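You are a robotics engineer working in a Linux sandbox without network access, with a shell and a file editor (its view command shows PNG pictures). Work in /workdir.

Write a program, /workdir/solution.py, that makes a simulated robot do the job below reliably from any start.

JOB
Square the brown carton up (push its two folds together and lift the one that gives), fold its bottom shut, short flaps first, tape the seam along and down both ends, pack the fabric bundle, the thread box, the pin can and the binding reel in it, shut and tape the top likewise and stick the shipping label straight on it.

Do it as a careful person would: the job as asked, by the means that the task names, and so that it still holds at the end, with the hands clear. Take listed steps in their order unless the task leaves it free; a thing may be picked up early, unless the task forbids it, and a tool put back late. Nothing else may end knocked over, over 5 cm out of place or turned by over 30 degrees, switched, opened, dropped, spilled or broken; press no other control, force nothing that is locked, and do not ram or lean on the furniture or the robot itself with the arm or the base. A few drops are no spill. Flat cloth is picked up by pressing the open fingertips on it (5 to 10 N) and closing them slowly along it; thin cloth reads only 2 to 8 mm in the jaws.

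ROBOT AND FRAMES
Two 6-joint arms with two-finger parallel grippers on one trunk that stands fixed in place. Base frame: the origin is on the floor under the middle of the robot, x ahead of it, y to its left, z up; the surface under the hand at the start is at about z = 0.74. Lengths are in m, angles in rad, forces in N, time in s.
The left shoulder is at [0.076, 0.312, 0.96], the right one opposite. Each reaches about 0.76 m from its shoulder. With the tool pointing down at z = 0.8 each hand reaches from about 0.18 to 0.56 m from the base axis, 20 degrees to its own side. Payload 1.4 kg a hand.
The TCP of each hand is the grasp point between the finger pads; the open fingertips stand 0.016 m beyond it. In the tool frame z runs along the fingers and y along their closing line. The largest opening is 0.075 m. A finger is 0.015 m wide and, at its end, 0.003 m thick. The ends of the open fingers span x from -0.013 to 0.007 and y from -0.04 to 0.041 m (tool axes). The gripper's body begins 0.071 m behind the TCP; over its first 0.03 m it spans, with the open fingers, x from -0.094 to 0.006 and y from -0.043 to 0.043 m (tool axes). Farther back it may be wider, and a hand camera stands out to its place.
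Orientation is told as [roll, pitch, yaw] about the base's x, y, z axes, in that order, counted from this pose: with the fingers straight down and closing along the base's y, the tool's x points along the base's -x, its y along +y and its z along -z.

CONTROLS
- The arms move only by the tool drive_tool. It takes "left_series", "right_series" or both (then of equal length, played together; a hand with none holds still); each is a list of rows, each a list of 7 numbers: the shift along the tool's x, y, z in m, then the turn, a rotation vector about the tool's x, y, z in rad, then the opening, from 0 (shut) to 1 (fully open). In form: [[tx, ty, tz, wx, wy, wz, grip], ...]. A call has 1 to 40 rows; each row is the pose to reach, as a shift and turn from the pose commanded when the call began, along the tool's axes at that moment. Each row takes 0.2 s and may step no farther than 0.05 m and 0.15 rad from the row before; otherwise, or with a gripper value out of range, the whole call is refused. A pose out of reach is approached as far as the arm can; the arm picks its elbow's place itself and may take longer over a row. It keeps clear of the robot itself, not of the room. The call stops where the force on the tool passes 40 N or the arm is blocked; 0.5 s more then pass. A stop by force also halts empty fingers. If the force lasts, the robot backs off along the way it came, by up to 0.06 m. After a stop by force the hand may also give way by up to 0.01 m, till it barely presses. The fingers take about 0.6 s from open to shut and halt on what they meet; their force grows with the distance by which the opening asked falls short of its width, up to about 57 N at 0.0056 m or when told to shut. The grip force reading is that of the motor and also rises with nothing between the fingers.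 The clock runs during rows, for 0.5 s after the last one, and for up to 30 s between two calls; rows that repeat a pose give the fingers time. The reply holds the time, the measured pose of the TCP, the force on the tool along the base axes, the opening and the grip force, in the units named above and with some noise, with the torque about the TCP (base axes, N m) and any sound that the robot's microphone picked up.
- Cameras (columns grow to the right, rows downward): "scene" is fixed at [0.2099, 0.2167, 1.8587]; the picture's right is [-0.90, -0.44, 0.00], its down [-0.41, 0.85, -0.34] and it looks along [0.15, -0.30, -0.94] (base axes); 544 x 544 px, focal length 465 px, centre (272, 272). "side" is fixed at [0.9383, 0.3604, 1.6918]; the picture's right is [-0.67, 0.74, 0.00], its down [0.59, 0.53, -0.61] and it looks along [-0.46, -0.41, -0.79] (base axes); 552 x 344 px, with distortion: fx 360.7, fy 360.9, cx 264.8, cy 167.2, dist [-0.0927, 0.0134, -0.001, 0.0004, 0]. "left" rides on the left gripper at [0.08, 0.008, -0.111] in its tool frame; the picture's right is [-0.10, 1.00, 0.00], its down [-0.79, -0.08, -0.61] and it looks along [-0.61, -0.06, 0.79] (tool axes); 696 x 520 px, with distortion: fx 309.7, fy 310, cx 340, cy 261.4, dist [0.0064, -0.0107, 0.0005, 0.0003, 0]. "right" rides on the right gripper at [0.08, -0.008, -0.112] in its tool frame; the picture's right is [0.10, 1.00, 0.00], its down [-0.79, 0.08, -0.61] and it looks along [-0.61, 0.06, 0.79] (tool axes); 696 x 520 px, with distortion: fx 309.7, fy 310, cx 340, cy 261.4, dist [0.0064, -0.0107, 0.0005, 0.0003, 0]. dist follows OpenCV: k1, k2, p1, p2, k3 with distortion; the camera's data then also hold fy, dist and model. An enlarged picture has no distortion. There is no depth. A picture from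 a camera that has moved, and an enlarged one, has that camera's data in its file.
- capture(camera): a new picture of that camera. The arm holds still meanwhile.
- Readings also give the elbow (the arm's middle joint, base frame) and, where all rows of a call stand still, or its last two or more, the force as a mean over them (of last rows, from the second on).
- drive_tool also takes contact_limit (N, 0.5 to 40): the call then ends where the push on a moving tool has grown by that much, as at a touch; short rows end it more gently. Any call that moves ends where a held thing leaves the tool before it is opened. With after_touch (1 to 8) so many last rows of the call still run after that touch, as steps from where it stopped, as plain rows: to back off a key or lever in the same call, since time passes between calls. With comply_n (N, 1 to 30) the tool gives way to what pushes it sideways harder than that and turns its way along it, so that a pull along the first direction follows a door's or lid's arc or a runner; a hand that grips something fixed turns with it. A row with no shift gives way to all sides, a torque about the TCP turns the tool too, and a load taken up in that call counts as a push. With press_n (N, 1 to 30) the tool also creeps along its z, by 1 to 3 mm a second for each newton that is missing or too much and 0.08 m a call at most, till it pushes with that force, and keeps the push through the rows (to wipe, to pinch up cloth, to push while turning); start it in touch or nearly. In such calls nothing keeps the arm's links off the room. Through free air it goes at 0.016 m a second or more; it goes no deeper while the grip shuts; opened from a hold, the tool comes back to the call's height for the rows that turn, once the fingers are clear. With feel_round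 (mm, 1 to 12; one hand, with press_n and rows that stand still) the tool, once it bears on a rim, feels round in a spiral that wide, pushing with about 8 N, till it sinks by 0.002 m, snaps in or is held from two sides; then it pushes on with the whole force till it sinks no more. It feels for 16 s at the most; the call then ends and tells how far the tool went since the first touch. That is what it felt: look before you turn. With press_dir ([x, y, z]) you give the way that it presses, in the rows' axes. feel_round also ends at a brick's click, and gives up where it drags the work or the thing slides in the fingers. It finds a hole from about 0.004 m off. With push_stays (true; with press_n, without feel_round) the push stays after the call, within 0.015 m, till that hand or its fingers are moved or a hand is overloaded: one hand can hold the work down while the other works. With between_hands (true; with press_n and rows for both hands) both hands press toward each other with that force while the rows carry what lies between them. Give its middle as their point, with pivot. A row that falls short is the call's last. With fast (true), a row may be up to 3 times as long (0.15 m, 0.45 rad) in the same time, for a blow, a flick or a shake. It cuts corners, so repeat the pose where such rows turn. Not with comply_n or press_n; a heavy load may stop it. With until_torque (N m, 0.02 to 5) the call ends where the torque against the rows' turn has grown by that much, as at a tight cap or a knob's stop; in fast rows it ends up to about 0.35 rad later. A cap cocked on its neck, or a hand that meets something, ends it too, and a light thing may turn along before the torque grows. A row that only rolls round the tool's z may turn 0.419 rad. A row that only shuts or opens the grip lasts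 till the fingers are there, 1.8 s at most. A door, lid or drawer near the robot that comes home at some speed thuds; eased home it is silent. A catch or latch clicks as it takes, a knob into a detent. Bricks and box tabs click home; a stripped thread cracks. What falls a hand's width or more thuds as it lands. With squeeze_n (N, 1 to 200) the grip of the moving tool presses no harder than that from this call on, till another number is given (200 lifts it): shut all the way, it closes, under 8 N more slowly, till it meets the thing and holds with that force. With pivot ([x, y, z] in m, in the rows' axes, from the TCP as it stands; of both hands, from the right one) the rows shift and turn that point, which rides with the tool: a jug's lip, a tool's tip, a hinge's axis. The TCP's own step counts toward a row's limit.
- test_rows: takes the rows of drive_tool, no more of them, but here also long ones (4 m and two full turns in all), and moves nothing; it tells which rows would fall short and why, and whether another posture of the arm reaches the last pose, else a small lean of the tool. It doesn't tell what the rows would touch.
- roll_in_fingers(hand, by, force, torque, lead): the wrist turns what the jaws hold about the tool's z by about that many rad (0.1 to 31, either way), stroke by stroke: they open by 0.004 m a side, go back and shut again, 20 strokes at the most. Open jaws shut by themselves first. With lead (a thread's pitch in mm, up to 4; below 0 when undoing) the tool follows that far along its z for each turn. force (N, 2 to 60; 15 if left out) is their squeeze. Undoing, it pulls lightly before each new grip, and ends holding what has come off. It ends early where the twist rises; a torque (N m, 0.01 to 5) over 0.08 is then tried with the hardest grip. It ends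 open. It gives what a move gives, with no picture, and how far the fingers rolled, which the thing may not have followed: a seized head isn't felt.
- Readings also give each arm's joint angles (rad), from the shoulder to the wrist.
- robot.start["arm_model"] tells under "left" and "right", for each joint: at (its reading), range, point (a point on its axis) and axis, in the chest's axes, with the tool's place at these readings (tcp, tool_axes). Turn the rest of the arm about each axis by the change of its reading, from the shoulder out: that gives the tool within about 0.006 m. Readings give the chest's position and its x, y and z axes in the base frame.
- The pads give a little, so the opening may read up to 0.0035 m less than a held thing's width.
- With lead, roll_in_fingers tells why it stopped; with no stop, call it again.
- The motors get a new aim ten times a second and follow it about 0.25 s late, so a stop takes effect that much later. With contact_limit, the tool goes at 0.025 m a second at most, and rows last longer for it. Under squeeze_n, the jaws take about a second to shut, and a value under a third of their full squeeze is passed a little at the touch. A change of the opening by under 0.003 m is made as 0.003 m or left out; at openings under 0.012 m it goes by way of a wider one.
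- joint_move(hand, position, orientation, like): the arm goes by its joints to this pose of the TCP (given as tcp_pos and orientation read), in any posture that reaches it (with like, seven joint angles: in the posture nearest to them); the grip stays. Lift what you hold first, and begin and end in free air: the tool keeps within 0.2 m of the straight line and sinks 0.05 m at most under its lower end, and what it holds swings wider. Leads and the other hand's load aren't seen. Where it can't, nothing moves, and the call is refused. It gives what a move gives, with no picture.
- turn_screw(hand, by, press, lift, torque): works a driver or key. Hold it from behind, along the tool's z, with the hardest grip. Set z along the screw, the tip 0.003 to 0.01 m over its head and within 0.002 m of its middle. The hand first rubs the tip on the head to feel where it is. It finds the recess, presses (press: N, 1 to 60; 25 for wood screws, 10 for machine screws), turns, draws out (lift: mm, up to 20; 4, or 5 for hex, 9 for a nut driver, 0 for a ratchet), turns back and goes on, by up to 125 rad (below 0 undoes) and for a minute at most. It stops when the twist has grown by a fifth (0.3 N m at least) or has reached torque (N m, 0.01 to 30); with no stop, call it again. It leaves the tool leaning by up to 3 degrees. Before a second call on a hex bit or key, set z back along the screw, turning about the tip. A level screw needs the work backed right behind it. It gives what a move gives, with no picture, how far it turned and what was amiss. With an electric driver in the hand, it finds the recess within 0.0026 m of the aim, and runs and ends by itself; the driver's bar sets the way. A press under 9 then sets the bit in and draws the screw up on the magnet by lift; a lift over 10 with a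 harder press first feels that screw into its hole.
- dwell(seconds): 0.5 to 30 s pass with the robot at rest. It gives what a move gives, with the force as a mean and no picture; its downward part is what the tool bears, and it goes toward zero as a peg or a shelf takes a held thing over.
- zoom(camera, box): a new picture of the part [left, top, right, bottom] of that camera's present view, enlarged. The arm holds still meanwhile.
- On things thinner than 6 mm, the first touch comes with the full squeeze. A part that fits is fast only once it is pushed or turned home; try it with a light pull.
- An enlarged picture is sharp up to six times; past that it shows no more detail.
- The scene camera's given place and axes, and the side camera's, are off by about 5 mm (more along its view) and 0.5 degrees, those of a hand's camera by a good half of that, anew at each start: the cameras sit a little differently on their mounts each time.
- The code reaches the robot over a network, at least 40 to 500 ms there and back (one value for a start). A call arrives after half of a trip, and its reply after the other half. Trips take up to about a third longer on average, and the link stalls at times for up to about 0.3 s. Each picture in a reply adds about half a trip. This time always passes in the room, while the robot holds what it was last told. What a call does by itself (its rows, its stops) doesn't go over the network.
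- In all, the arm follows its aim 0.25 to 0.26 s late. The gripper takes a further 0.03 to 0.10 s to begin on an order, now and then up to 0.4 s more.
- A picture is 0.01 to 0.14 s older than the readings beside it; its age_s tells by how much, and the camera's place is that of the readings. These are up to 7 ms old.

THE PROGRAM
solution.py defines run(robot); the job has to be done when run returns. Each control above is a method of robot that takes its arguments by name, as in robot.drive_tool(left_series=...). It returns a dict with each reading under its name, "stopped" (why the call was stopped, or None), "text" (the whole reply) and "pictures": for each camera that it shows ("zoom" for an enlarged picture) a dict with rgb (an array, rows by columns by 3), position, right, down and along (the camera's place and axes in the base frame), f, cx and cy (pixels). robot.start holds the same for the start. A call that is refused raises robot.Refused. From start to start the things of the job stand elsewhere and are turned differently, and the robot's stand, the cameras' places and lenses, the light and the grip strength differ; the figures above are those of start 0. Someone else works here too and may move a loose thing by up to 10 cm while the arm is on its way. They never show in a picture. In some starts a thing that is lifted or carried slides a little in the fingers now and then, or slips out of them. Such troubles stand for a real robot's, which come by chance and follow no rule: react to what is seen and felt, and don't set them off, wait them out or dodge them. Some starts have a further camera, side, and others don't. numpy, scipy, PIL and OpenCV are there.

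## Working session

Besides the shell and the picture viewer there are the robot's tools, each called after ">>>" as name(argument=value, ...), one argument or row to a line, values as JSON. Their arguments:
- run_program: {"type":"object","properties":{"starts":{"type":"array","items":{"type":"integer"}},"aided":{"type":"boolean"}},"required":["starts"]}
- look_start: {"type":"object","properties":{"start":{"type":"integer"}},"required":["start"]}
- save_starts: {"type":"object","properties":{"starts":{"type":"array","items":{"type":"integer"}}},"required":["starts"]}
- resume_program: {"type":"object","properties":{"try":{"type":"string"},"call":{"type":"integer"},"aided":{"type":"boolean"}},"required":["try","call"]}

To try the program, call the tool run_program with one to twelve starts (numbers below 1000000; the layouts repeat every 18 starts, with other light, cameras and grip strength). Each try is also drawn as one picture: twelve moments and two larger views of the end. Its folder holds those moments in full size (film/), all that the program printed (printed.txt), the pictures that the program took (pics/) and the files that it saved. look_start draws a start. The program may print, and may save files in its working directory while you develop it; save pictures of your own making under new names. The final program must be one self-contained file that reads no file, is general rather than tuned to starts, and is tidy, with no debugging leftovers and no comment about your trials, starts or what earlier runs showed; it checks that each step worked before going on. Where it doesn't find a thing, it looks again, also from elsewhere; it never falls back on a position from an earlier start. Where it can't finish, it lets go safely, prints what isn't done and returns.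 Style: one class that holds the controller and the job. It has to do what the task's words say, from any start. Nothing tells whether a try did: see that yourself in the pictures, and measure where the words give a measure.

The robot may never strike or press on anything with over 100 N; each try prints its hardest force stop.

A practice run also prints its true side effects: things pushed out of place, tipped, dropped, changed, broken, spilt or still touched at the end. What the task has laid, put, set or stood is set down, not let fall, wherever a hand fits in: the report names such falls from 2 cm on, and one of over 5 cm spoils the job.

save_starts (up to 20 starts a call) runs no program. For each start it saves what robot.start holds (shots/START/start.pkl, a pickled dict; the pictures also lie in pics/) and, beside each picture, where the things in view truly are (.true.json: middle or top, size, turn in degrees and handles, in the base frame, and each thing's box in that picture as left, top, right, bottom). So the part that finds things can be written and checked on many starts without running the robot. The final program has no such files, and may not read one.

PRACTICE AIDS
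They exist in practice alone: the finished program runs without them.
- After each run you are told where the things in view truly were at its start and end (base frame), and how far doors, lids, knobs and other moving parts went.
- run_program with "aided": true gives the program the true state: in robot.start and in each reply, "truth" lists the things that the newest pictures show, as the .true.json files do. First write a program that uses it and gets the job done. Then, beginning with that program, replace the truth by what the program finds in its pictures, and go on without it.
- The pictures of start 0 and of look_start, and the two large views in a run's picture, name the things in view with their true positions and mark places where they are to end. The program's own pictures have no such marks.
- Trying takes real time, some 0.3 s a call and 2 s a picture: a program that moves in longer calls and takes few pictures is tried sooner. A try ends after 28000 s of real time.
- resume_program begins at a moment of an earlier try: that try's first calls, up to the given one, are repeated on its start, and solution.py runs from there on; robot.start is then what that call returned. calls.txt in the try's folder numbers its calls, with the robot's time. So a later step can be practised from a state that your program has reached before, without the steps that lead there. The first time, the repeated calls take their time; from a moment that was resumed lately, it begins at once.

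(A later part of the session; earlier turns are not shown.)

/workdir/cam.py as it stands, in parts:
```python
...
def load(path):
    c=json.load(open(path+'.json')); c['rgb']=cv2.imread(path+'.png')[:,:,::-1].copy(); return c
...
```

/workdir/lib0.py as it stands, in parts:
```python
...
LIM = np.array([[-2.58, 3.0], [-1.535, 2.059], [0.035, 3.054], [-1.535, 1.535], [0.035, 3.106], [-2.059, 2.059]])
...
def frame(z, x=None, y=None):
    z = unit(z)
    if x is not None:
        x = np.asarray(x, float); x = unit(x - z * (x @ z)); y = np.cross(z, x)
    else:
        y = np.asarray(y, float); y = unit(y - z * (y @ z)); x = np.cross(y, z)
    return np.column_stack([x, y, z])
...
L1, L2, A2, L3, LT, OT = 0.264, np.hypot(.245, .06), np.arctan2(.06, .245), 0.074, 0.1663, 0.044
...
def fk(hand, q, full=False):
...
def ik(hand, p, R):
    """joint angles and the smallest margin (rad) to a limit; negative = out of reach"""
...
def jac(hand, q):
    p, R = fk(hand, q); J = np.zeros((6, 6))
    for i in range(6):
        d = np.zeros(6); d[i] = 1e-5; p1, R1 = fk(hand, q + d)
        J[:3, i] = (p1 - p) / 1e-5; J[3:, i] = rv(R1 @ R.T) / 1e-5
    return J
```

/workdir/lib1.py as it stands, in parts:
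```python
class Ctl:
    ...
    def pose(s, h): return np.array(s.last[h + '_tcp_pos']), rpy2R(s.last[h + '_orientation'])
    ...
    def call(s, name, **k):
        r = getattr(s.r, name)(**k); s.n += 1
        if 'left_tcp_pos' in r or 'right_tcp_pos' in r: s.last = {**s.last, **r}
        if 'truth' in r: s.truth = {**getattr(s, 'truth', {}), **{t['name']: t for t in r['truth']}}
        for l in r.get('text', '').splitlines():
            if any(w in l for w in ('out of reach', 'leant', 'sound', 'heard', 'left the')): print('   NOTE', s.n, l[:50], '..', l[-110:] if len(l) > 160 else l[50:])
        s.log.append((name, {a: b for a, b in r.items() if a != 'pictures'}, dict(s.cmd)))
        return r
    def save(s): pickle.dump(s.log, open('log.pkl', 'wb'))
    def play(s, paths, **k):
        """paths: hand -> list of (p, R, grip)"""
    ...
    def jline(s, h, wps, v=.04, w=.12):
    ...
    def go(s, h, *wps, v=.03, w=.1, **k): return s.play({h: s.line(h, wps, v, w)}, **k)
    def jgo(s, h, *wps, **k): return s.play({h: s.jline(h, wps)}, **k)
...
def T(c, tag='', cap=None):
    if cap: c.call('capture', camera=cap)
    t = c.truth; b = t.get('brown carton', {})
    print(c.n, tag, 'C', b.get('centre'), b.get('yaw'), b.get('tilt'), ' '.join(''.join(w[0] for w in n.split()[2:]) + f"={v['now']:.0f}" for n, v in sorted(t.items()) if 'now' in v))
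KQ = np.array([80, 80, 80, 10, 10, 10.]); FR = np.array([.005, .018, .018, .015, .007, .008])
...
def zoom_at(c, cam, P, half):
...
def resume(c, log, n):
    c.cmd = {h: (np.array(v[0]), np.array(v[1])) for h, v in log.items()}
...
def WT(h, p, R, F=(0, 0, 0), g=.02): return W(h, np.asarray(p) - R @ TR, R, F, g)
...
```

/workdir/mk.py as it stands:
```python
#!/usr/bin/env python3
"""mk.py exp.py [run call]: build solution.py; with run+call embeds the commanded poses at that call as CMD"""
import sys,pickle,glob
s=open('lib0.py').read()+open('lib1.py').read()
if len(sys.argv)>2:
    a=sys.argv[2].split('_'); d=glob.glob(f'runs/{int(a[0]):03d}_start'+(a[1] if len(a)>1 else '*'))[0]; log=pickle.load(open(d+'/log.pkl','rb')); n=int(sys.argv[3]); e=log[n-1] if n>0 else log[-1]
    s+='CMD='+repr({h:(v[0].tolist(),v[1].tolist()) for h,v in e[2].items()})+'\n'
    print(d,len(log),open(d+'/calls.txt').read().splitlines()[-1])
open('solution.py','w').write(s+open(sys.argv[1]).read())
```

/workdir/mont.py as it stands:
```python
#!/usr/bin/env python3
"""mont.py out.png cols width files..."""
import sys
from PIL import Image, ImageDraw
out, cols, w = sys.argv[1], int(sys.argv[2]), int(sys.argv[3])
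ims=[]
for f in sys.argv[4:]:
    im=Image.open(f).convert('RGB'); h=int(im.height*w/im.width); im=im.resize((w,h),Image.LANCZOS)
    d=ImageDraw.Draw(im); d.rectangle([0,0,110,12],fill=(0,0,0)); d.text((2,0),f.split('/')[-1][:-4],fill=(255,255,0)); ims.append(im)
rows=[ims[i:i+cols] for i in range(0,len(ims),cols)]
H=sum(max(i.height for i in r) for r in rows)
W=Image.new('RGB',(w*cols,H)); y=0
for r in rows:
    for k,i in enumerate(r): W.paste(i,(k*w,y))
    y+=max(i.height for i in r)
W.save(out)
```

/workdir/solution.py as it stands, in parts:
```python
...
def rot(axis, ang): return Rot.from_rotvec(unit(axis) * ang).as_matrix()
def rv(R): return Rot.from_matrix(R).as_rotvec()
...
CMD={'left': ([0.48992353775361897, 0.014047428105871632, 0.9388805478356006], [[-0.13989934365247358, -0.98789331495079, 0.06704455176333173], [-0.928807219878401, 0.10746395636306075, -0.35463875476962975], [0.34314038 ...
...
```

View /workdir/runs/029_start5/film.png

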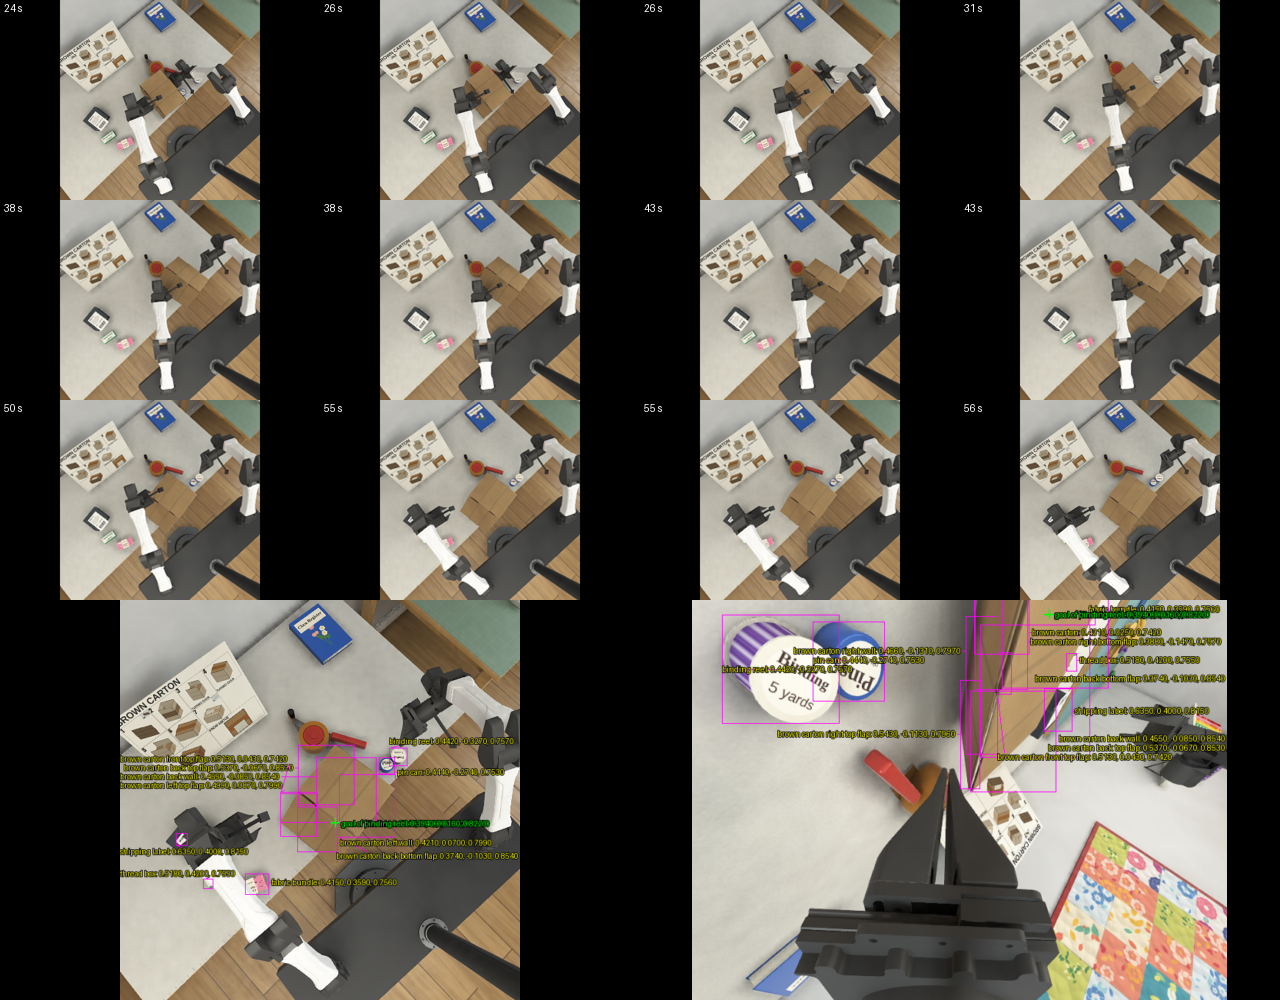

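```bash
cd /workdir
cat > t.py <<'E'
exec(open('lib0.py').read())
def gunpose(roller,psi,gam,tau,ga=-.035):
    s=np.array([np.cos(psi),np.sin(psi),0]); a=-Z*np.cos(gam)+s*np.sin(gam); b=s*np.cos(gam)+Z*np.sin(gam); n=np.cross(a,b)
    p=roller-(.167-ga)*a+.03*b
    return p,frame(np.sin(tau)*a-np.cos(tau)*n,y=b)
for zt in (.905,.83):
  for tau in (20,35,50):
    print('zt',zt,'tau',tau)
    for psi in (-40,-20,0,20,40):
        row=''
        for xc,yc in ((.42,-.1),(.42,0),(.42,.1),(.5,-.1),(.5,0),(.5,.1)):
            s=np.array([np.cos(np.radians(psi)),np.sin(np.radians(psi)),0]); C=np.array([xc,yc,zt])
            ms=[ik('right',*gunpose(C+s*u+Z*z,np.radians(psi),np.radians(g),np.radians(tau)))[1] for u,z,g in ((.118,-.05,0),(.118,.015,0),(0,.015,30),(-.118,.015,55),(-.118,-.05,55))]
            row+=f' {min(ms):5.2f}/{int(np.argmin(ms))}'
        print('  ',psi,row)
E
python3 t.py
```

```text
zt 0.905 tau 20
   -40  -0.64/0 -0.82/0 -0.93/0 -0.65/0 -0.80/0 -0.90/0
   -20  -0.29/0 -0.57/0 -0.73/0 -0.29/0 -0.54/0 -0.69/0
   0  -0.23/1 -0.15/0 -0.43/0 -0.96/1 -0.79/1 -0.88/1
   20  -1.12/1 -1.10/1 -1.18/1 -1.87/1 -1.87/1 -1.94/1
   40  -1.64/1 -1.89/1 -2.20/1 -2.38/1 -2.62/1 -2.93/1
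zt 0.905 tau 35
   -40  -0.69/3 -0.71/3 -0.83/0 -0.46/2 -0.64/0 -0.79/0
   -20  -0.37/3 -0.39/2 -0.55/0 -0.36/1 -0.31/0 -0.49/0
   0  -0.48/1 -0.45/1 -0.62/1 -1.19/1 -1.16/1 -1.30/1
   20  -1.16/1 -1.25/1 -1.47/1 -1.89/1 -1.97/1 -2.17/1
   40  -1.65/1 -1.90/1 -2.24/1 -2.37/1 -2.60/1 -2.92/1
zt 0.905 tau 50
   -40  -0.91/3 -0.90/3 -0.95/2 -0.80/3 -0.90/3 -0.96/3
   -20  -0.78/3 -0.74/3 -0.72/3 -0.75/1 -0.77/1 -0.95/1
   0  -0.72/1 -0.80/1 -1.03/1 -1.40/1 -1.47/1 -1.68/1
   20  -1.26/1 -1.43/1 -1.73/1 -1.95/1 -2.11/1 -2.38/1
   40  -1.66/1 -1.94/1 -2.33/1 -2.35/1 -2.60/1 -2.97/1
zt 0.83 tau 20
   -40  -0.64/0 -0.82/0 -0.93/0 -0.65/0 -0.80/0 -0.90/0
   -20  -0.52/4 -0.57/0 -0.73/0 -0.29/0 -0.54/0 -0.69/0
   0  -1.06/4 -0.40/4 -0.43/0 -0.70/1 -0.53/1 -0.64/1
   20  -0.87/1 -0.84/1 -0.92/1 -1.65/1 -1.64/1 -1.71/1
   40  -1.43/1 -1.68/1 -1.99/1 -2.20/1 -2.43/1 -2.73/1
zt 0.83 tau 35
   -40  -0.69/3 -0.71/3 -0.83/0 -0.46/2 -0.64/0 -0.79/0
   -20  -0.37/3 -0.39/2 -0.55/0 -0.15/3 -0.31/0 -0.49/0
   0  -0.62/4 -0.10/1 -0.29/1 -0.88/1 -0.85/1 -1.01/1
   20  -0.85/1 -0.94/1 -1.17/1 -1.61/1 -1.70/1 -1.90/1
   40  -1.37/1 -1.62/1 -1.98/1 -2.12/1 -2.35/1 -2.68/1
zt 0.83 tau 50
   -40  -0.91/3 -0.90/3 -0.95/2 -0.80/3 -0.90/3 -0.96/3
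   -20  -0.78/3 -0.74/3 -0.72/3 -0.36/1 -0.44/3 -0.59/1
   0  -0.33/1 -0.41/1 -0.67/1 -1.05/1 -1.13/1 -1.35/1
   20  -0.90/1 -1.08/1 -1.39/1 -1.63/1 -1.79/1 -2.08/1
   40  -1.33/1 -1.62/1 -2.02/1 -2.05/1 -2.31/1 -2.69/1
```

```bash
cd /workdir && cat > t.py <<'E'
exec(open('lib0.py').read())
import itertools,math
def ikm(s,p,R):
    w=p-R[:,0]*OT-R[:,2]*LT; dx,dy,dz=w[0]-.06,w[1]-.3*s,w[2]-.96
    yaw=math.atan2(dy,dx); c,sn=math.cos(yaw),math.sin(yaw)
    M=np.array([[c,sn,0],[-sn,c,0],[0,0,1]])@R
    z=M[:,2]; b=math.asin(max(-1,min(1,z[1]))); pitch=math.atan2(-z[2],z[0])
    if pitch<-2: pitch+=2*math.pi
    cp,sp,cb,sb=math.cos(pitch),math.sin(pitch),math.cos(b),math.sin(b)
    e2=np.array([-cp*sb,cb,sp*sb]); e3=np.array([sp,0,cp]); roll=math.atan2(e3@M[:,1],e2@M[:,1])
    r=math.hypot(dx,dy)-.02-L3*cp; h=dz+L3*sp; D=math.hypot(r,h)
    e=math.acos(max(-1,min(1,(D*D-L1*L1-L2*L2)/(2*L1*L2))))
    q2=math.atan2(r,h)-math.atan2(L2*math.sin(e),L1+L2*math.cos(e)); q3=e+A2
    q=np.array([-s*yaw,q2,q3,pitch-(q2+q3-math.pi/2),s*b+math.pi/2,-s*roll])
    return min((q-LIM[:,0]).min(),(LIM[:,1]-q).min(),(L1+L2-D)*10)
def gun(roller,psi,gam,ga):
    s=np.array([np.cos(psi),np.sin(psi),0]); a=-Z*np.cos(gam)+s*np.sin(gam); b=s*np.cos(gam)+Z*np.sin(gam)
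    return roller-(.167-ga)*a+.03*b,np.column_stack([a,b,np.cross(a,b)])
gr={}
for t in (-20,0,20,40,60,80):
    r=np.radians(t)
    for sg in (1,-1):
        for f in (1,-1):
            gr[f'b t{t} {"top" if sg>0 else "under"} {"norm" if f*sg>0 else "flip"}']=frame(np.sin(r)*X-sg*np.cos(r)*Z,y=f*Y)
            if t in(0,40,80): gr[f'n t{t} s{sg} f{f}']=frame(np.sin(r)*X-sg*np.cos(r)*Y,y=f*Z)
res=[]
for k,G in gr.items():
    best=[]
    for psi in range(-180,180,15):
        ps=np.radians(psi); s=np.array([np.cos(ps),np.sin(ps),0])
        for xc,yc in itertools.product((.47,),(-.15,-.075,0,.075,.15)):
            m=9
            for zt in (.905,.83):
                for u,z,g in ((.118,.015,0),(.118,-.05,0),(-.118,-.05,55),(-.118,.015,55),(0,.015,30)):
                    p,Rg=gun(np.array([xc,yc,zt])+s*u+Z*z,ps,np.radians(g),-.035); m=min(m,ikm(-1,p,Rg@G))
                    if m<-.3: break
                if m<-.3: break
            best.append((round(m,2),psi,yc))
    best.sort(reverse=True); res.append((best[0],k,[b for b in best[1:4]]))
for r in sorted(res,reverse=True)[:14]: print(r[1],[(float(a),b,c) for a,b,c in [r[0]]+r[2]])
E
python3 t.py
```

```text
b t20 top flip [(0.66, -45, -0.075), (0.63, -45, 0), (0.53, -45, -0.15), (0.52, -60, -0.15)]
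b t0 under flip [(0.65, 135, 0.15), (0.57, 135, 0.075), (0.47, 135, 0), (0.4, 135, -0.075)]
b t20 under flip [(0.64, 90, -0.15), (0.63, 105, -0.075), (0.6, 120, 0), (0.47, 105, -0.15)]
b t0 top flip [(0.5, -45, 0.075), (0.48, -60, 0), (0.46, -30, 0.15), (0.42, -45, 0.15)]
b t40 top flip [(0.33, -60, -0.15), (-0.03, -45, -0.075), (-0.07, -45, -0.15), (-0.09, -45, 0)]
b t40 under flip [(0.19, 105, -0.15), (0.06, 90, -0.15), (0.04, 105, -0.075), (-0.02, 120, 0)]
b t-20 under flip [(0.11, 135, 0.15), (-0.0, 150, 0.15), (-0.01, 120, 0.15), (-0.07, 120, 0.075)]
b t-20 top flip [(0.08, -30, 0.15), (0.07, -45, 0.15), (-0.04, -60, 0.15), (-0.05, -45, 0.075)]
b t40 under norm [(-0.3, 90, 0), (-0.32, 75, -0.075), (-0.33, 90, -0.075), (-0.34, 60, -0.15)]
b t20 under norm [(-0.31, 75, -0.075), (-0.35, 165, -0.15), (-0.38, 75, 0), (-0.41, -165, 0.15)]
n t0 s-1 f-1 [(-0.31, -15, 0.15), (-0.33, 120, 0.15), (-0.35, -30, 0.15), (-0.38, 135, 0.15)]
b t40 top norm [(-0.31, -105, 0), (-0.31, -120, -0.15), (-0.33, -135, 0), (-0.36, -45, -0.15)]
b t60 under flip [(-0.31, -165, -0.075), (-0.33, -165, 0), (-0.34, -165, 0.075), (-0.37, 120, -0.075)]
n t80 s1 f1 [(-0.31, -180, -0.15), (-0.34, -135, -0.15), (-0.35, -150, -0.075), (-0.39, -165, -0.075)]
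```

```bash
cd /workdir
cat >> lib1.py <<'E'
def yawR(d): return rot(Z, np.radians(d))
def GG(tau, flip):
    t = np.radians(tau); return frame(np.sin(t) * X - np.cos(t) * Z, y=-Y if flip else Y)
def E(c, h, tag=''):
    p, R = c.pose(h); cp, cR = c.cmd[h]
    print(c.n, tag, h[0], p.round(3), 'e', ((p - cp) * 1000).round().astype(int), 'r', np.degrees(rv(R @ cR.T)).round(1), 'op', c.last[h + '_opening'])
def TT(c, n):
    t = c.truth.get(n); print('  ', n, t and {k: v for k, v in t.items() if k not in ('name', 'box', 'size')})
E
cat > e9.py <<'E'
def run(robot):
    c = Ctl(robot); h='right'
    G=yawR(29); P0=np.array([.6405,-.185,.769])+G@[-.045,0,0]; R=G@GG(25,0)
    c.jgo(h,(P0+[0,0,.12],R,.7),(P0+[0,0,.05],R,.7)); c.go(h,(P0+[0,0,.002],R),v=.015); E(c,h)
    c.go(h,(None,None,0)); c.go(h,(P0+[0,0,.1],R),v=.015); E(c,h); c.call('capture',camera='right'); TT(c,'red tape gun')
    G=yawR(85); P1=np.array([.54,-.33,.769]); R=G@GG(25,0)
    c.go(h,(P1+[0,0,.1],R)); E(c,h); c.go(h,(P1+[0,0,.003],R),v=.01); E(c,h); c.go(h,(None,None,.7)); c.go(h,(P1+[0,0,.09],R))
    R=G@GG(15,1); P2=P1+G@[.005,0,0]
    c.jgo(h,(P2+[0,0,.09],R)); c.call('capture',camera='right');TT(c,'red tape gun')
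    c.go(h,(P2+[0,0,.002],R),v=.015); E(c,h); c.go(h,(None,None,0)); c.go(h,(P2+[0,0,.12],R),v=.015); E(c,h)
    Rg=np.column_stack([-Z,yawR(-70)@X,np.cross(-Z,yawR(-70)@X)])
    c.jgo(h,(np.array([.45,-.05,1.03]),Rg@GG(15,1))); E(c,h)
    tgt=np.array([.46,-.02,.85]); RL=frame([.8,-.5,-.25],x=[0,0,-1])
    RL=frame([.55,-.55,.1],x=[0,0,-1]); RL=frame([.5,-.5,-.75],x=[-1,1,0])
    c.call('capture',camera='scene'); TT(c,'red tape gun'); zoom_at(c,'side',tgt+[0,0,.06],.2)
    c.save()
E
python3 mk.py e9.py; cat > dry.py <<'E'
#!/usr/bin/env python3
"""dry.py start: run solution.py on a perfect kinematic robot (reach warnings only)"""
import sys,pickle,numpy as np,os
ns={}; exec(open('solution.py').read(),ns)
class Rb:
    class Refused(Exception): pass
    def __init__(s,n):
        s.start=pickle.load(open(f'shots/{n}/start.pkl','rb')); s.s=dict(s.start)
        s.p={h:(np.array(s.s[h+'_tcp_pos']),ns['rpy2R'](s.s[h+'_orientation'])) for h in ('left','right')}
        if 'CMD' in ns:
            s.p={h:(np.array(v[0]),np.array(v[1])) for h,v in ns['CMD'].items()}; s.upd(); s.start=dict(s.s)
    def upd(s):
        for h,(p,R) in s.p.items():
            q=ns['ik'](h,p,R)[0]; s.s.update({h+'_tcp_pos':p,h+'_orientation':ns['R2rpy'](R),h+'_joint angles':np.insert(q,2,0)})
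        s.s.update(stopped=None,text='')
    def drive_tool(s,**k):
        for h in s.p:
            if h+'_series' in k:
                a=np.array(k[h+'_series']); d=np.diff(np.vstack([np.zeros(7),a]),axis=0)
                if np.linalg.norm(d[:,:3],axis=1).max()>.05: print('LONG ROW')
                p,R=s.p[h]; s.p[h]=(p+R@a[-1,:3],R@ns['Rot'].from_rotvec(a[-1,3:6]).as_matrix())
        s.upd(); return dict(s.s)
    def __getattr__(s,n):
        return lambda **k: {**s.s,'pictures':{**s.start['pictures'],'zoom':s.start['pictures']['scene']},'truth':[],'stopped':None}
import builtins; pr=builtins.print
ns['print']=lambda *a,**k: pr(*a,**k) if a and any(w in str(a[0]) for w in ('WARN','LONG')) else None
os.chdir('/workdir'); r=Rb(int(sys.argv[1])); os.chdir('/tmp'); ns['run'](r); pr('dry ok')
E
python3 dry.py 5
```

```text
dry ok
```

>>> run_program(
  starts=[5],
  aided=true,
)

```text
start 5: the program ran to its end; ended at 35 s after 18 calls; force stops 0; side effects: wr gun is still touched; picture: runs/030_start5/film.png
truly, at the start (base frame, m): brown carton middle [0.499, 0.164, 0.742], turned -90.0 degrees; fabric bundle middle [0.415, 0.359, 0.756], turned 75.0 degrees; brown carton inside top [0.462, 0.164, 0.821], turned -90.0 degrees; thread box middle [0.518, 0.42, 0.755], turned -93.0 degrees; pin can middle [0.438, -0.167, 0.753], turned -144.0 degrees; binding reel middle [0.44, -0.312, 0.757], turned 58.0 degrees; shipping label middle [0.635, 0.4, 0.815], turned -76.0 degrees
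truly, at the end (base frame, m): brown carton middle [0.499, 0.164, 0.742], turned -90.0 degrees; fabric bundle middle [0.415, 0.359, 0.756], turned 75.0 degrees; brown carton inside top [0.462, 0.164, 0.821], turned -90.0 degrees; thread box middle [0.518, 0.42, 0.755], turned -93.0 degrees; pin can middle [0.438, -0.167, 0.753], turned -144.0 degrees; binding reel middle [0.44, -0.312, 0.757], turned 58.0 degrees; shipping label middle [0.635, 0.4, 0.815], turned -76.0 degrees; red tape gun middle [0.441, -0.069, 0.944], turned -137.0 degrees; brown carton back bottom flap middle [0.417, 0.008, 0.751], turned to 0.0 degrees (shut 90.0, open 0.0); brown carton back wall middle [0.5, 0.008, 0.751], turned to 178.0 degrees (shut 90.0, open 0.0); brown carton right wall middle [0.501, -0.016, 0.744], turned to 2.0 degrees (shut 90.0, open 0.0); brown carton back top flap middle [0.584, 0.009, 0.751], turned to 0.0 degrees (shut 90.0, open 0.0); brown carton right top flap middle [0.58, -0.015, 0.744], turned to -0.0 degrees (shut 90.0, open 0.0); brown carton front bottom flap middle [0.416, 0.164, 0.742], turned to 0.0 degrees (shut 90.0, open 0.0); brown carton left bottom flap middle [0.42, 0.187, 0.748], turned to 0.0 degrees (shut 90.0, open 0.0); brown carton left wall middle [0.499, 0.188, 0.748], turned to 2.0 degrees (shut 90.0, open 0.0)
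truly, parts that move: brown carton right top flap turns from 90 (shut) to 0 (open) degrees: -0 at the start, -0 to -0 on the way, -0 at the end; brown carton back top flap turns from 90 (shut) to 0 (open) degrees: 0 at the start, 0 to 0 on the way, 0 at the end; brown carton right wall turns from 90 (shut) to 0 (open) degrees: 2 at the start, 2 to 2 on the way, 2 at the end; brown carton back wall turns from 90 (shut) to 0 (open) degrees: 178 at the start, 178 to 178 on the way, 178 at the end; brown carton right bottom flap turns from 90 (shut) to 0 (open) degrees: -0 at the start, -0 to -0 on the way, -0 at the end; brown carton back bottom flap turns from 90 (shut) to 0 (open) degrees: 0 at the start, 0 to 0 on the way, 0 at the end; brown carton front top flap turns from 90 (shut) to 0 (open) degrees: 0 at the start, 0 to 0 on the way, 0 at the end; brown carton left top flap turns from 90 (shut) to 0 (open) degrees: 0 at the start, 0 to 0 on the way, 0 at the end
2  r [ 0.603 -0.209  0.781] e [ 2 -2 10] r [-0.  -0.9 -0.3] op 0.052
4  r [ 0.579 -0.213  0.829] e [-22  -7 -40] r [-1.7  7.2 -0.4] op 0.0218
   red tape gun {'centre': [0.635, -0.162, 0.804], 'yaw': 30.0, 'tilt': 6, 'foot_top_z': [0.759, 0.85], 'handles': [[0.564, -0.224, 0.815]]}
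6  r [ 0.534 -0.336  0.859] e [ -6  -6 -10] r [-3.   1.9  0. ] op 0.0218
7  r [ 0.542 -0.329  0.79 ] e [ 2  1 18] r [ 0.7 -0.6 -0.3] op 0.0218
   red tape gun {'centre': [0.541, -0.261, 0.769], 'yaw': 85.0, 'tilt': 0, 'foot_top_z': [0.74, 0.798], 'handles': [[0.55, -0.355, 0.769]]}
12  r [ 0.542 -0.323  0.779] e [2 2 8] r [ 0.2 -0.9  0.5] op 0.0528
14  r [ 0.537 -0.33   0.861] e [ -4  -5 -28] r [-2.3  2.6  0.3] op 0.0218
15  r [ 0.441 -0.057  0.99 ] e [ -9  -7 -40] r [-3.6  6.8  0.1] op 0.0218
   red tape gun {'centre': [0.441, -0.069, 0.944], 'yaw': -137.0, 'tilt': 85, 'foot_top_z': [0.787, 1.102], 'handles': [[0.442, -0.046, 1.037]]}
```

```bash
cd /workdir && ls runs/030_start5/pics && python3 mont.py v/a.png 2 1200 $(ls runs/030_start5/pics/*.png | tail -4)
```

```text
000_left.json
000_left.png
000_right.json
000_right.png
000_scene.json
000_scene.png
000_side.json
000_side.png
006_right.json
006_right.png
015_right.json
015_right.png
022_scene.json
022_scene.png
023_side.json
023_side.png
024_zoom.json
024_zoom.png
```

View /workdir/v/a.png

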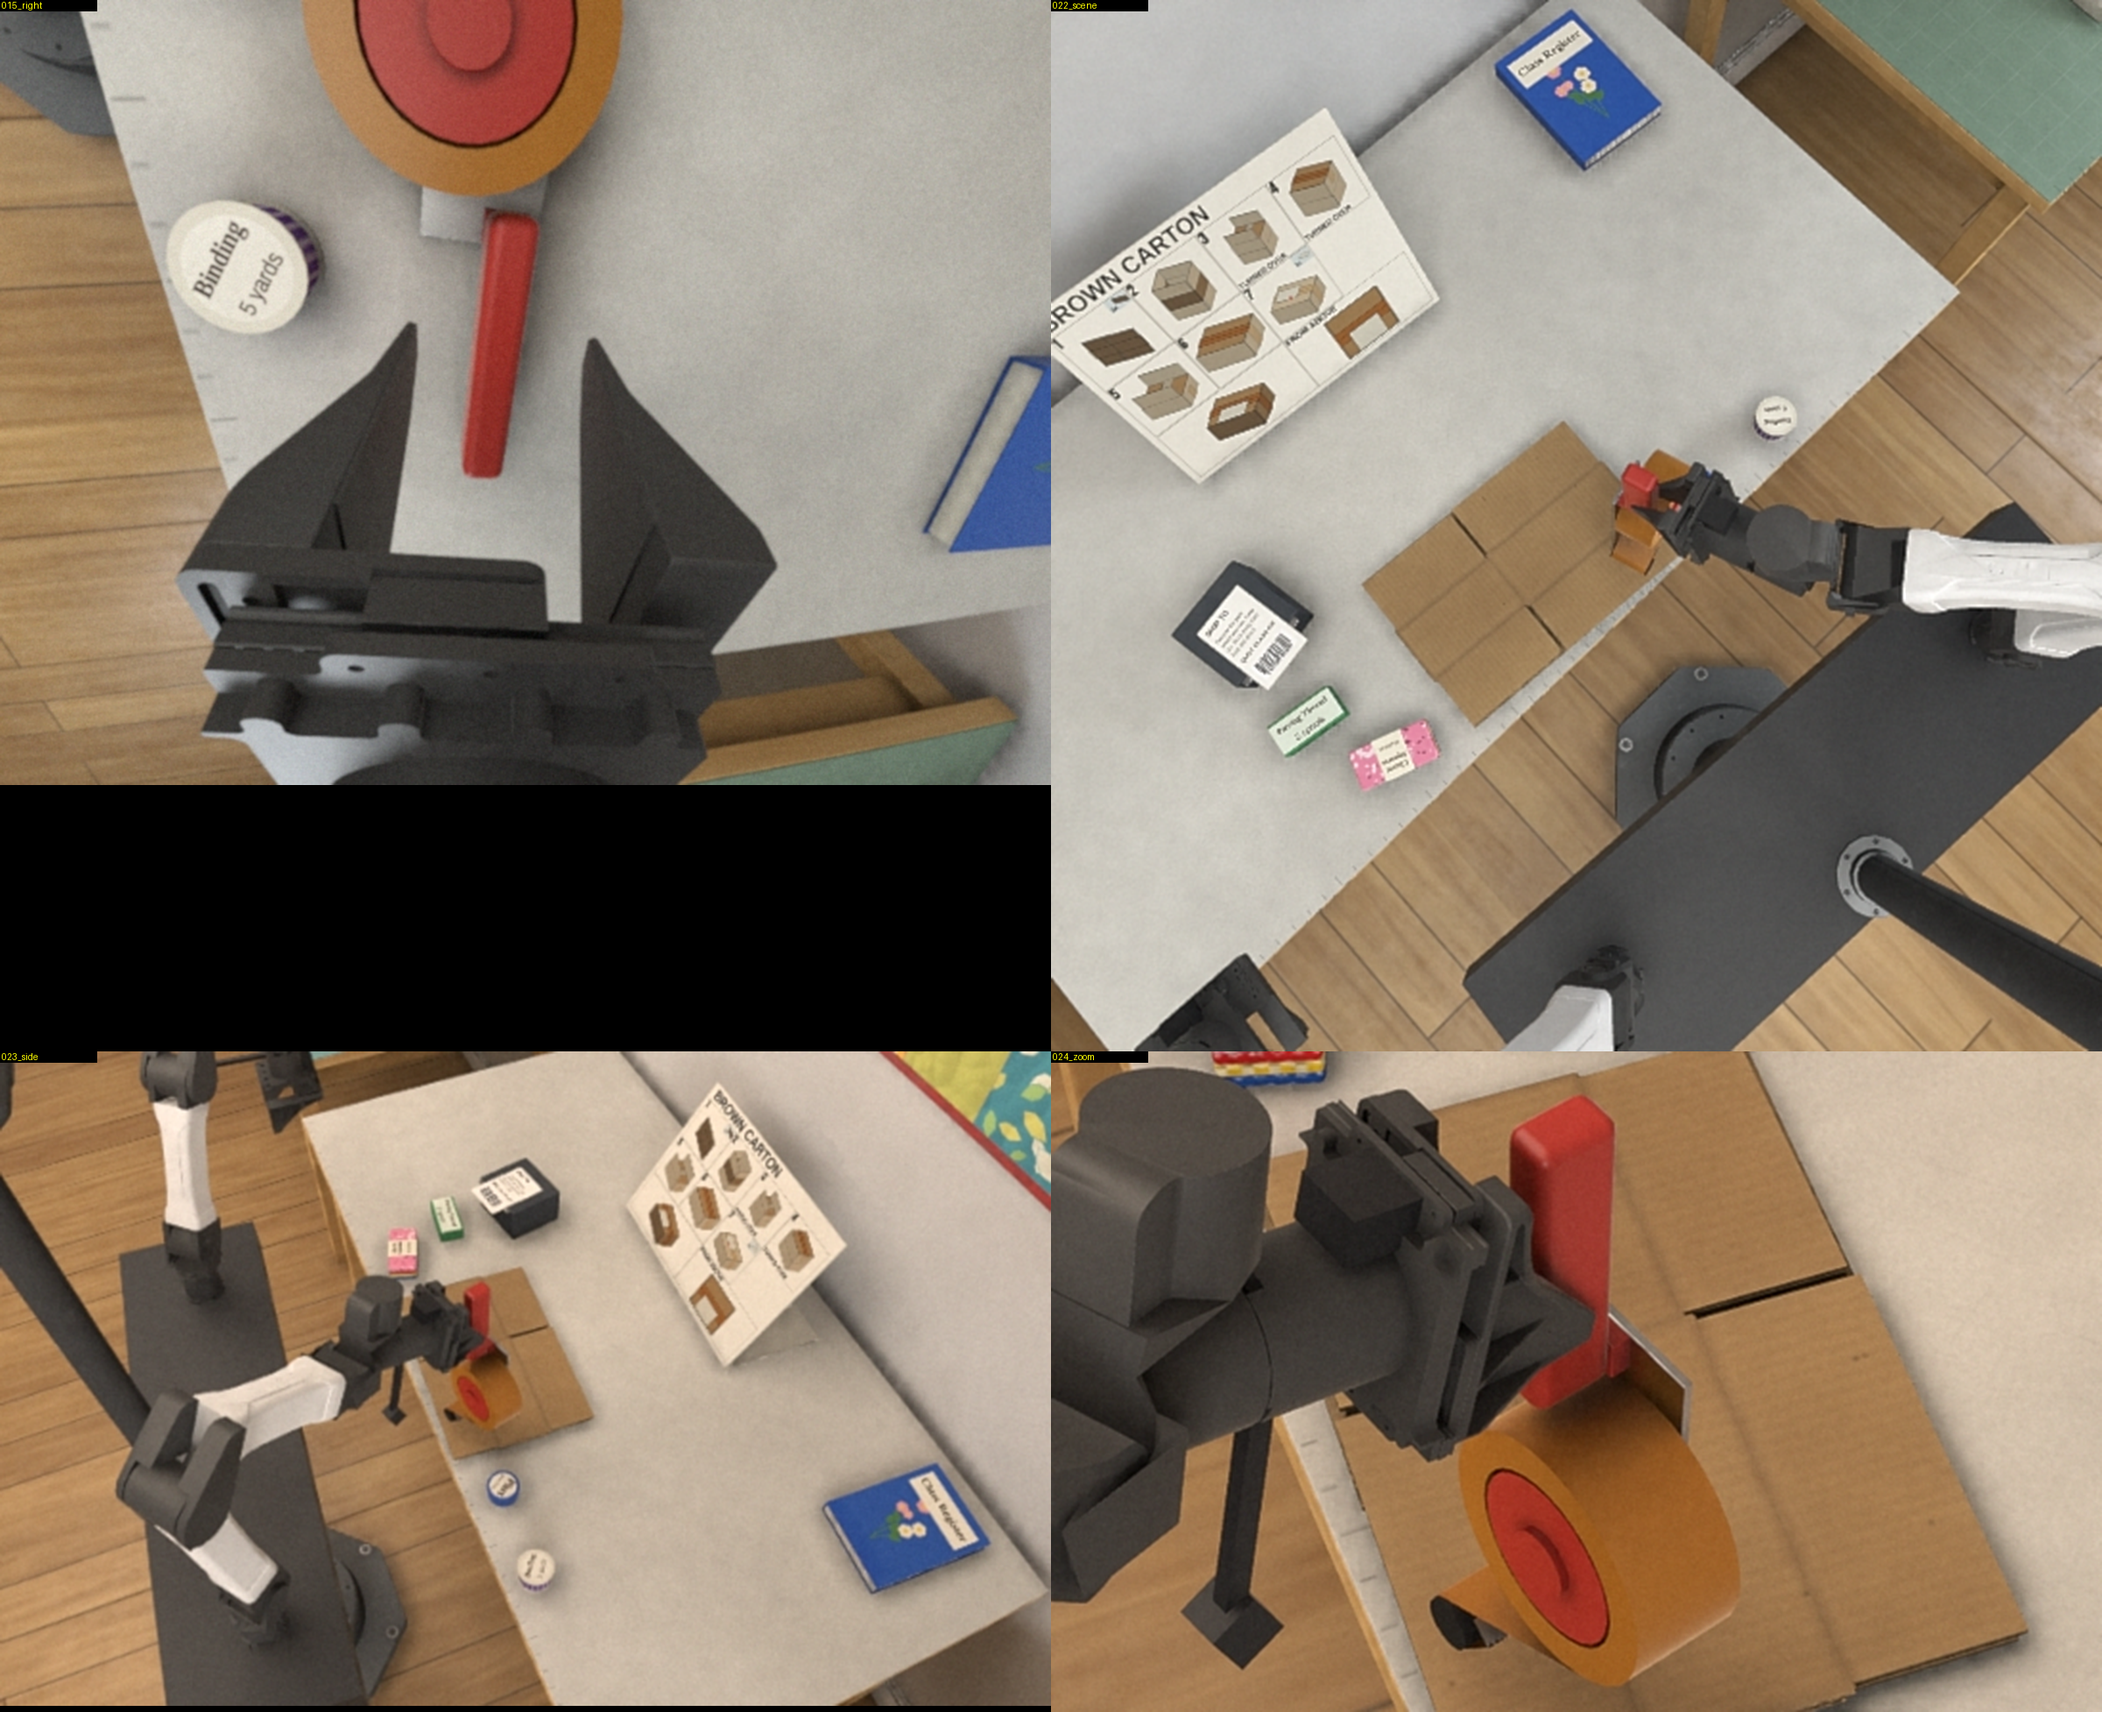

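```bash
cd /workdir
cat > t.py <<'E'
exec(open('lib0.py').read());exec(open('lib1.py').read())
L=pickle.load(open('runs/030_start5/log.pkl','rb'))
for i in (1,3,4,5,8,10,13,14):
    n,r,cmd=L[i]; h='right'
    q=np.array(r[h+'_joint angles'])[[0,1,3,4,5,6]]; e=ik(h,*cmd[h])[0]-q; J=jac(h,q); p,R=fk(h,q)
    fl=i>9; tau=15 if fl else 25; G=R@GG(tau,fl).T
    d=G@[.045+.05,.01,0]
    print(i+1,'tau',(e*KQ).round(2),'perN',(J[:3].T@Z+J[3:].T@np.cross(d,Z)).round(3),r[h+'_ft_force'],r[h+'_ft_torque'])
E
python3 t.py; cat runs/030_start5/calls.txt | tail -3
```

```text
2 tau [ 0.26  1.92 -0.65  0.   -0.05 -0.01] perN [-0.    -0.617 -0.388 -0.148 -0.047  0.005] [2.2, 1.4, 2.6] [-0.06, 0.08, -0.05]
4 tau [ 0.26 -4.98 -1.38 -0.47 -0.12 -0.01] perN [-0.    -0.592 -0.364 -0.113 -0.049  0.002] [-4.1, 0.1, -8.2] [-0.2, 0.25, 0.0]
16 34.6 s capture
17 34.9 s capture
18 35.2 s zoomTraceback (most recent call last):
  File "/workdir/t.py", line 5, in <module>
    q=np.array(r[h+'_joint angles'])[[0,1,3,4,5,6]]; e=ik(h,*cmd[h])[0]-q; J=jac(h,q); p,R=fk(h,q)
               ~^^^^^^^^^^^^^^^^^^^
KeyError: 'right_joint angles'
```

```bash
cd /workdir && sed -i 's/(1,3,4,5,8,10,13,14)/(5,9,11,13,14)/' t.py && python3 t.py
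```

```text
6 tau [-0.45 -0.65 -1.69  0.06 -0.55 -0.07] perN [-0.    -0.442 -0.23   0.022 -0.115  0.003] [-4.8, 1.4, -5.2] [-0.44, 0.0, -0.05]
10 tau [-0.48  1.47 -1.    0.08  0.06  0.07] perN [ 0.    -0.475 -0.26  -0.009 -0.015 -0.003] [-5.7, 2.4, 1.9] [0.0, -0.07, 0.06]
12 tau [-0.32  1.55 -0.31 -0.02  0.06  0.05] perN [-0.    -0.432 -0.201  0.036 -0.178  0.005] [3.5, -0.8, 0.4] [0.05, 0.07, 0.02]
14 tau [-0.32 -3.39 -1.48  0.27 -0.48 -0.02] perN [ 0.    -0.428 -0.206  0.046 -0.169 -0.003] [6.7, -0.8, -5.2] [-0.27, -0.07, 0.06]
15 tau [ 0.61 -2.65 -1.25 -0.88  0.17 -0.19] perN [-0.    -0.414 -0.414 -0.182  0.021 -0.012] [3.7, 2.0, -5.3] [0.13, 0.09, 0.0]
```

```bash
cd /workdir && cat >> lib1.py <<'E'
def WW(h, p, R, Fs, g=None):
    """Fs: list of (world point, force exerted by the tool)"""
    q, m = ik(h, np.asarray(p, float), R); J = jac(h, q)
    qc = q + sum(J[:3].T @ np.asarray(F, float) + J[3:].T @ np.cross(P - p, F) for P, F in Fs) / KQ
    if m < 0 or (qc < LIM[:, 0]).any() or (qc > LIM[:, 1]).any() or qc[2] < A2: print('   WARN WW', h, q.round(2), qc.round(2))
    return (*fk(h, qc), g)
GA, GT, GW = -.04, 15, 3.9
def gunR(psi, gam):
    s = yawR(psi) @ X; g = np.radians(gam); a = -Z * np.cos(g) + s * np.sin(g); b = s * np.cos(g) + Z * np.sin(g)
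    return np.column_stack([a, b, np.cross(a, b)])
def WG(roller, psi, gam, F=(0, 0, 0)):
    G = gunR(psi, gam); roller = np.asarray(roller, float); p = roller + G @ [GA - .167, .03, 0]
    return WW('right', p, G @ GG(GT, 1), [(roller, np.asarray(F, float)), (p + G @ [.05 - GA, .01, 0], Z * GW)], 0)
def roller(c):
    p, R = c.pose('right'); G = R @ GG(GT, 1).T
    return p - G @ [GA - .167, .03, 0]
def gforce(c):
    h = 'right'; q = c.q(h); e = (ik(h, *c.cmd[h])[0] - q) * KQ; J = jac(h, q); p, R = c.pose(h); G = R @ GG(GT, 1).T
    e = e - J[:3].T @ Z * GW - J[3:].T @ np.cross(G @ [.05 - GA, .01, 0], Z * GW)
    M = np.column_stack([J[:3].T @ f + J[3:].T @ np.cross(roller(c) - p, f) for f in np.eye(3)]); w = 1 / (FR * KQ)
    return np.linalg.lstsq(M * w[:, None], e * w, rcond=None)[0]
def GS(c, tag=''): print(c.n, tag, 'roller', roller(c).round(3), 'F', gforce(c).round(1), 'op', c.last['right_opening'])
E
cat > e10.py <<'E'
def run(robot):
    c = Ctl(robot); resume(c,CMD,0); c.grip={'left':1,'right':0}; h='right'; psi=-70; s=yawR(psi)@X
    RL=frame([.35,-.45,-1],x=[-.7,.7,0]); pl=np.array([.43,.22,.75]); r0=np.array([.52,-.07,.764])
    c.play({'left':c.jline('left',[WT('left',pl+[0,0,.1],RL,g=1),WT('left',pl,RL,[0,0,-10],g=1)]),h:c.jline(h,[WG(r0+[0,0,.04],psi,20)])}); GS(c)
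    c.go(h,WG(r0,psi,20,[0,0,-5]),v=.01); GS(c,'down'); zoom_at(c,'left',r0,.12)
    for u in (.03,.06,.1):
        c.go(h,WG(r0-s*u,psi,20,[0,0,-5]),v=.008); GS(c,u)
    zoom_at(c,'side',r0,.15)
    c.go(h,WG(r0-s*.1+[0,0,.03],psi,20),v=.008); GS(c,'up'); zoom_at(c,'left',r0-s*.1,.1);zoom_at(c,'side',r0,.15)
    print(c.last['text'][-300:]); print([t for t in c.truth if 'carton' not in t])
    c.save()
E
python3 mk.py e10.py 30 0 && python3 dry.py 5
```

```text
runs/030_start5 18 18 35.2 s zoom
dry ok
```

>>> resume_program(
  try="030_start5",
  call=18,
  aided=true,
)

```text
start 5: the program ran to its end; ended at 51 s after 11 calls; force stops 0; side effects: wr carton left bottom is still touched; wr gun is still touched; picture: runs/031_start5/film.png
truly, at the start (base frame, m): brown carton middle [0.499, 0.164, 0.742], turned -90.0 degrees; fabric bundle middle [0.415, 0.359, 0.756], turned 75.0 degrees; brown carton inside top [0.462, 0.164, 0.821], turned -90.0 degrees; thread box middle [0.518, 0.42, 0.755], turned -93.0 degrees; pin can middle [0.438, -0.167, 0.753], turned -144.0 degrees; binding reel middle [0.44, -0.312, 0.757], turned 58.0 degrees; shipping label middle [0.635, 0.4, 0.815], turned -76.0 degrees
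truly, at the end (base frame, m): brown carton middle [0.499, 0.164, 0.742], turned -90.0 degrees; fabric bundle middle [0.415, 0.359, 0.756], turned 75.0 degrees; brown carton inside top [0.462, 0.164, 0.821], turned -90.0 degrees; thread box middle [0.518, 0.42, 0.755], turned -93.0 degrees; pin can middle [0.438, -0.167, 0.753], turned -144.0 degrees; binding reel middle [0.44, -0.312, 0.757], turned 58.0 degrees; shipping label middle [0.635, 0.4, 0.815], turned -76.0 degrees; brown carton left bottom flap middle [0.42, 0.187, 0.748], turned to 0.3 degrees (shut 90.0, open 0.0); brown carton front bottom flap middle [0.416, 0.164, 0.742], turned to 0.0 degrees (shut 90.0, open 0.0); red tape gun middle [0.481, 0.035, 0.943], turned -70.0 degrees; brown carton left wall middle [0.499, 0.188, 0.748], turned to 2.0 degrees (shut 90.0, open 0.0); brown carton left top flap middle [0.579, 0.188, 0.748], turned to 0.0 degrees (shut 90.0, open 0.0); brown carton front top flap middle [0.583, 0.165, 0.742], turned to -0.0 degrees (shut 90.0, open 0.0); brown carton back bottom flap middle [0.417, 0.008, 0.751], turned to 0.0 degrees (shut 90.0, open 0.0); brown carton back wall middle [0.5, 0.008, 0.751], turned to 178.0 degrees (shut 90.0, open 0.0); brown carton right bottom flap middle [0.421, -0.016, 0.745], turned to -0.0 degrees (shut 90.0, open 0.0)
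truly, parts that move: brown carton right top flap turns from 90 (shut) to 0 (open) degrees: -0 at the start, -0 to -0 on the way, -0 at the end; brown carton back top flap turns from 90 (shut) to 0 (open) degrees: 0 at the start, 0 to 0 on the way, 0 at the end; brown carton right wall turns from 90 (shut) to 0 (open) degrees: 2 at the start, 2 to 2 on the way, 2 at the end; brown carton back wall turns from 90 (shut) to 0 (open) degrees: 178 at the start, 178 to 178 on the way, 178 at the end; brown carton right bottom flap turns from 90 (shut) to 0 (open) degrees: -0 at the start, -0 to -0 on the way, -0 at the end; brown carton back bottom flap turns from 90 (shut) to 0 (open) degrees: 0 at the start, 0 to 0 on the way, 0 at the end; brown carton front top flap turns from 90 (shut) to 0 (open) degrees: 0 at the start, 0 to 0 on the way, -0 at the end; brown carton left top flap turns from 90 (shut) to 0 (open) degrees: 0 at the start, 0 to 0 on the way, 0 at the end
1  roller [ 0.51  -0.076  0.798] F [-1.3 -0.2  2.9] op 0.0218
2 down roller [ 0.5   -0.079  0.746] F [ 0.5 -0.  -2.4] op 0.0218
4 0.03 roller [ 0.493 -0.055  0.747] F [-0.9  0.  -1.8] op 0.0218
5 0.06 roller [ 0.485 -0.028  0.747] F [-1.6  0.  -0.8] op 0.0218
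6 0.1 roller [0.474 0.009 0.748] F [-1.  -0.  -2.4] op 0.0218
9 up roller [0.48  0.019 0.776] F [-1.2 -0.2  2.2] op 0.0218
ce: 51.3
right_joint angles: [0.915, 0.442, 0.0, 1.815, -0.342, 2.199, -0.168]
right_elbow: [0.141, -0.1951, 1.1991]
right joints allow a turn about the tool's z of: [2.269, -1.745]
chest position: [-0.0002, -0.0001, 0.96]
chest axes: [[1.0, 0.0, 0.0003], [0.0, 1.0, 0.0001], [-0.0003, -0.0001, 1.0]]
['fabric bundle', 'thread box', 'pin can', 'binding reel', 'shipping label', 'red tape gun']
```

```bash
cd /workdir && python3 mont.py v/a.png 2 600 runs/031_start5/pics/*zoom.png
```

```text
(no output)
```

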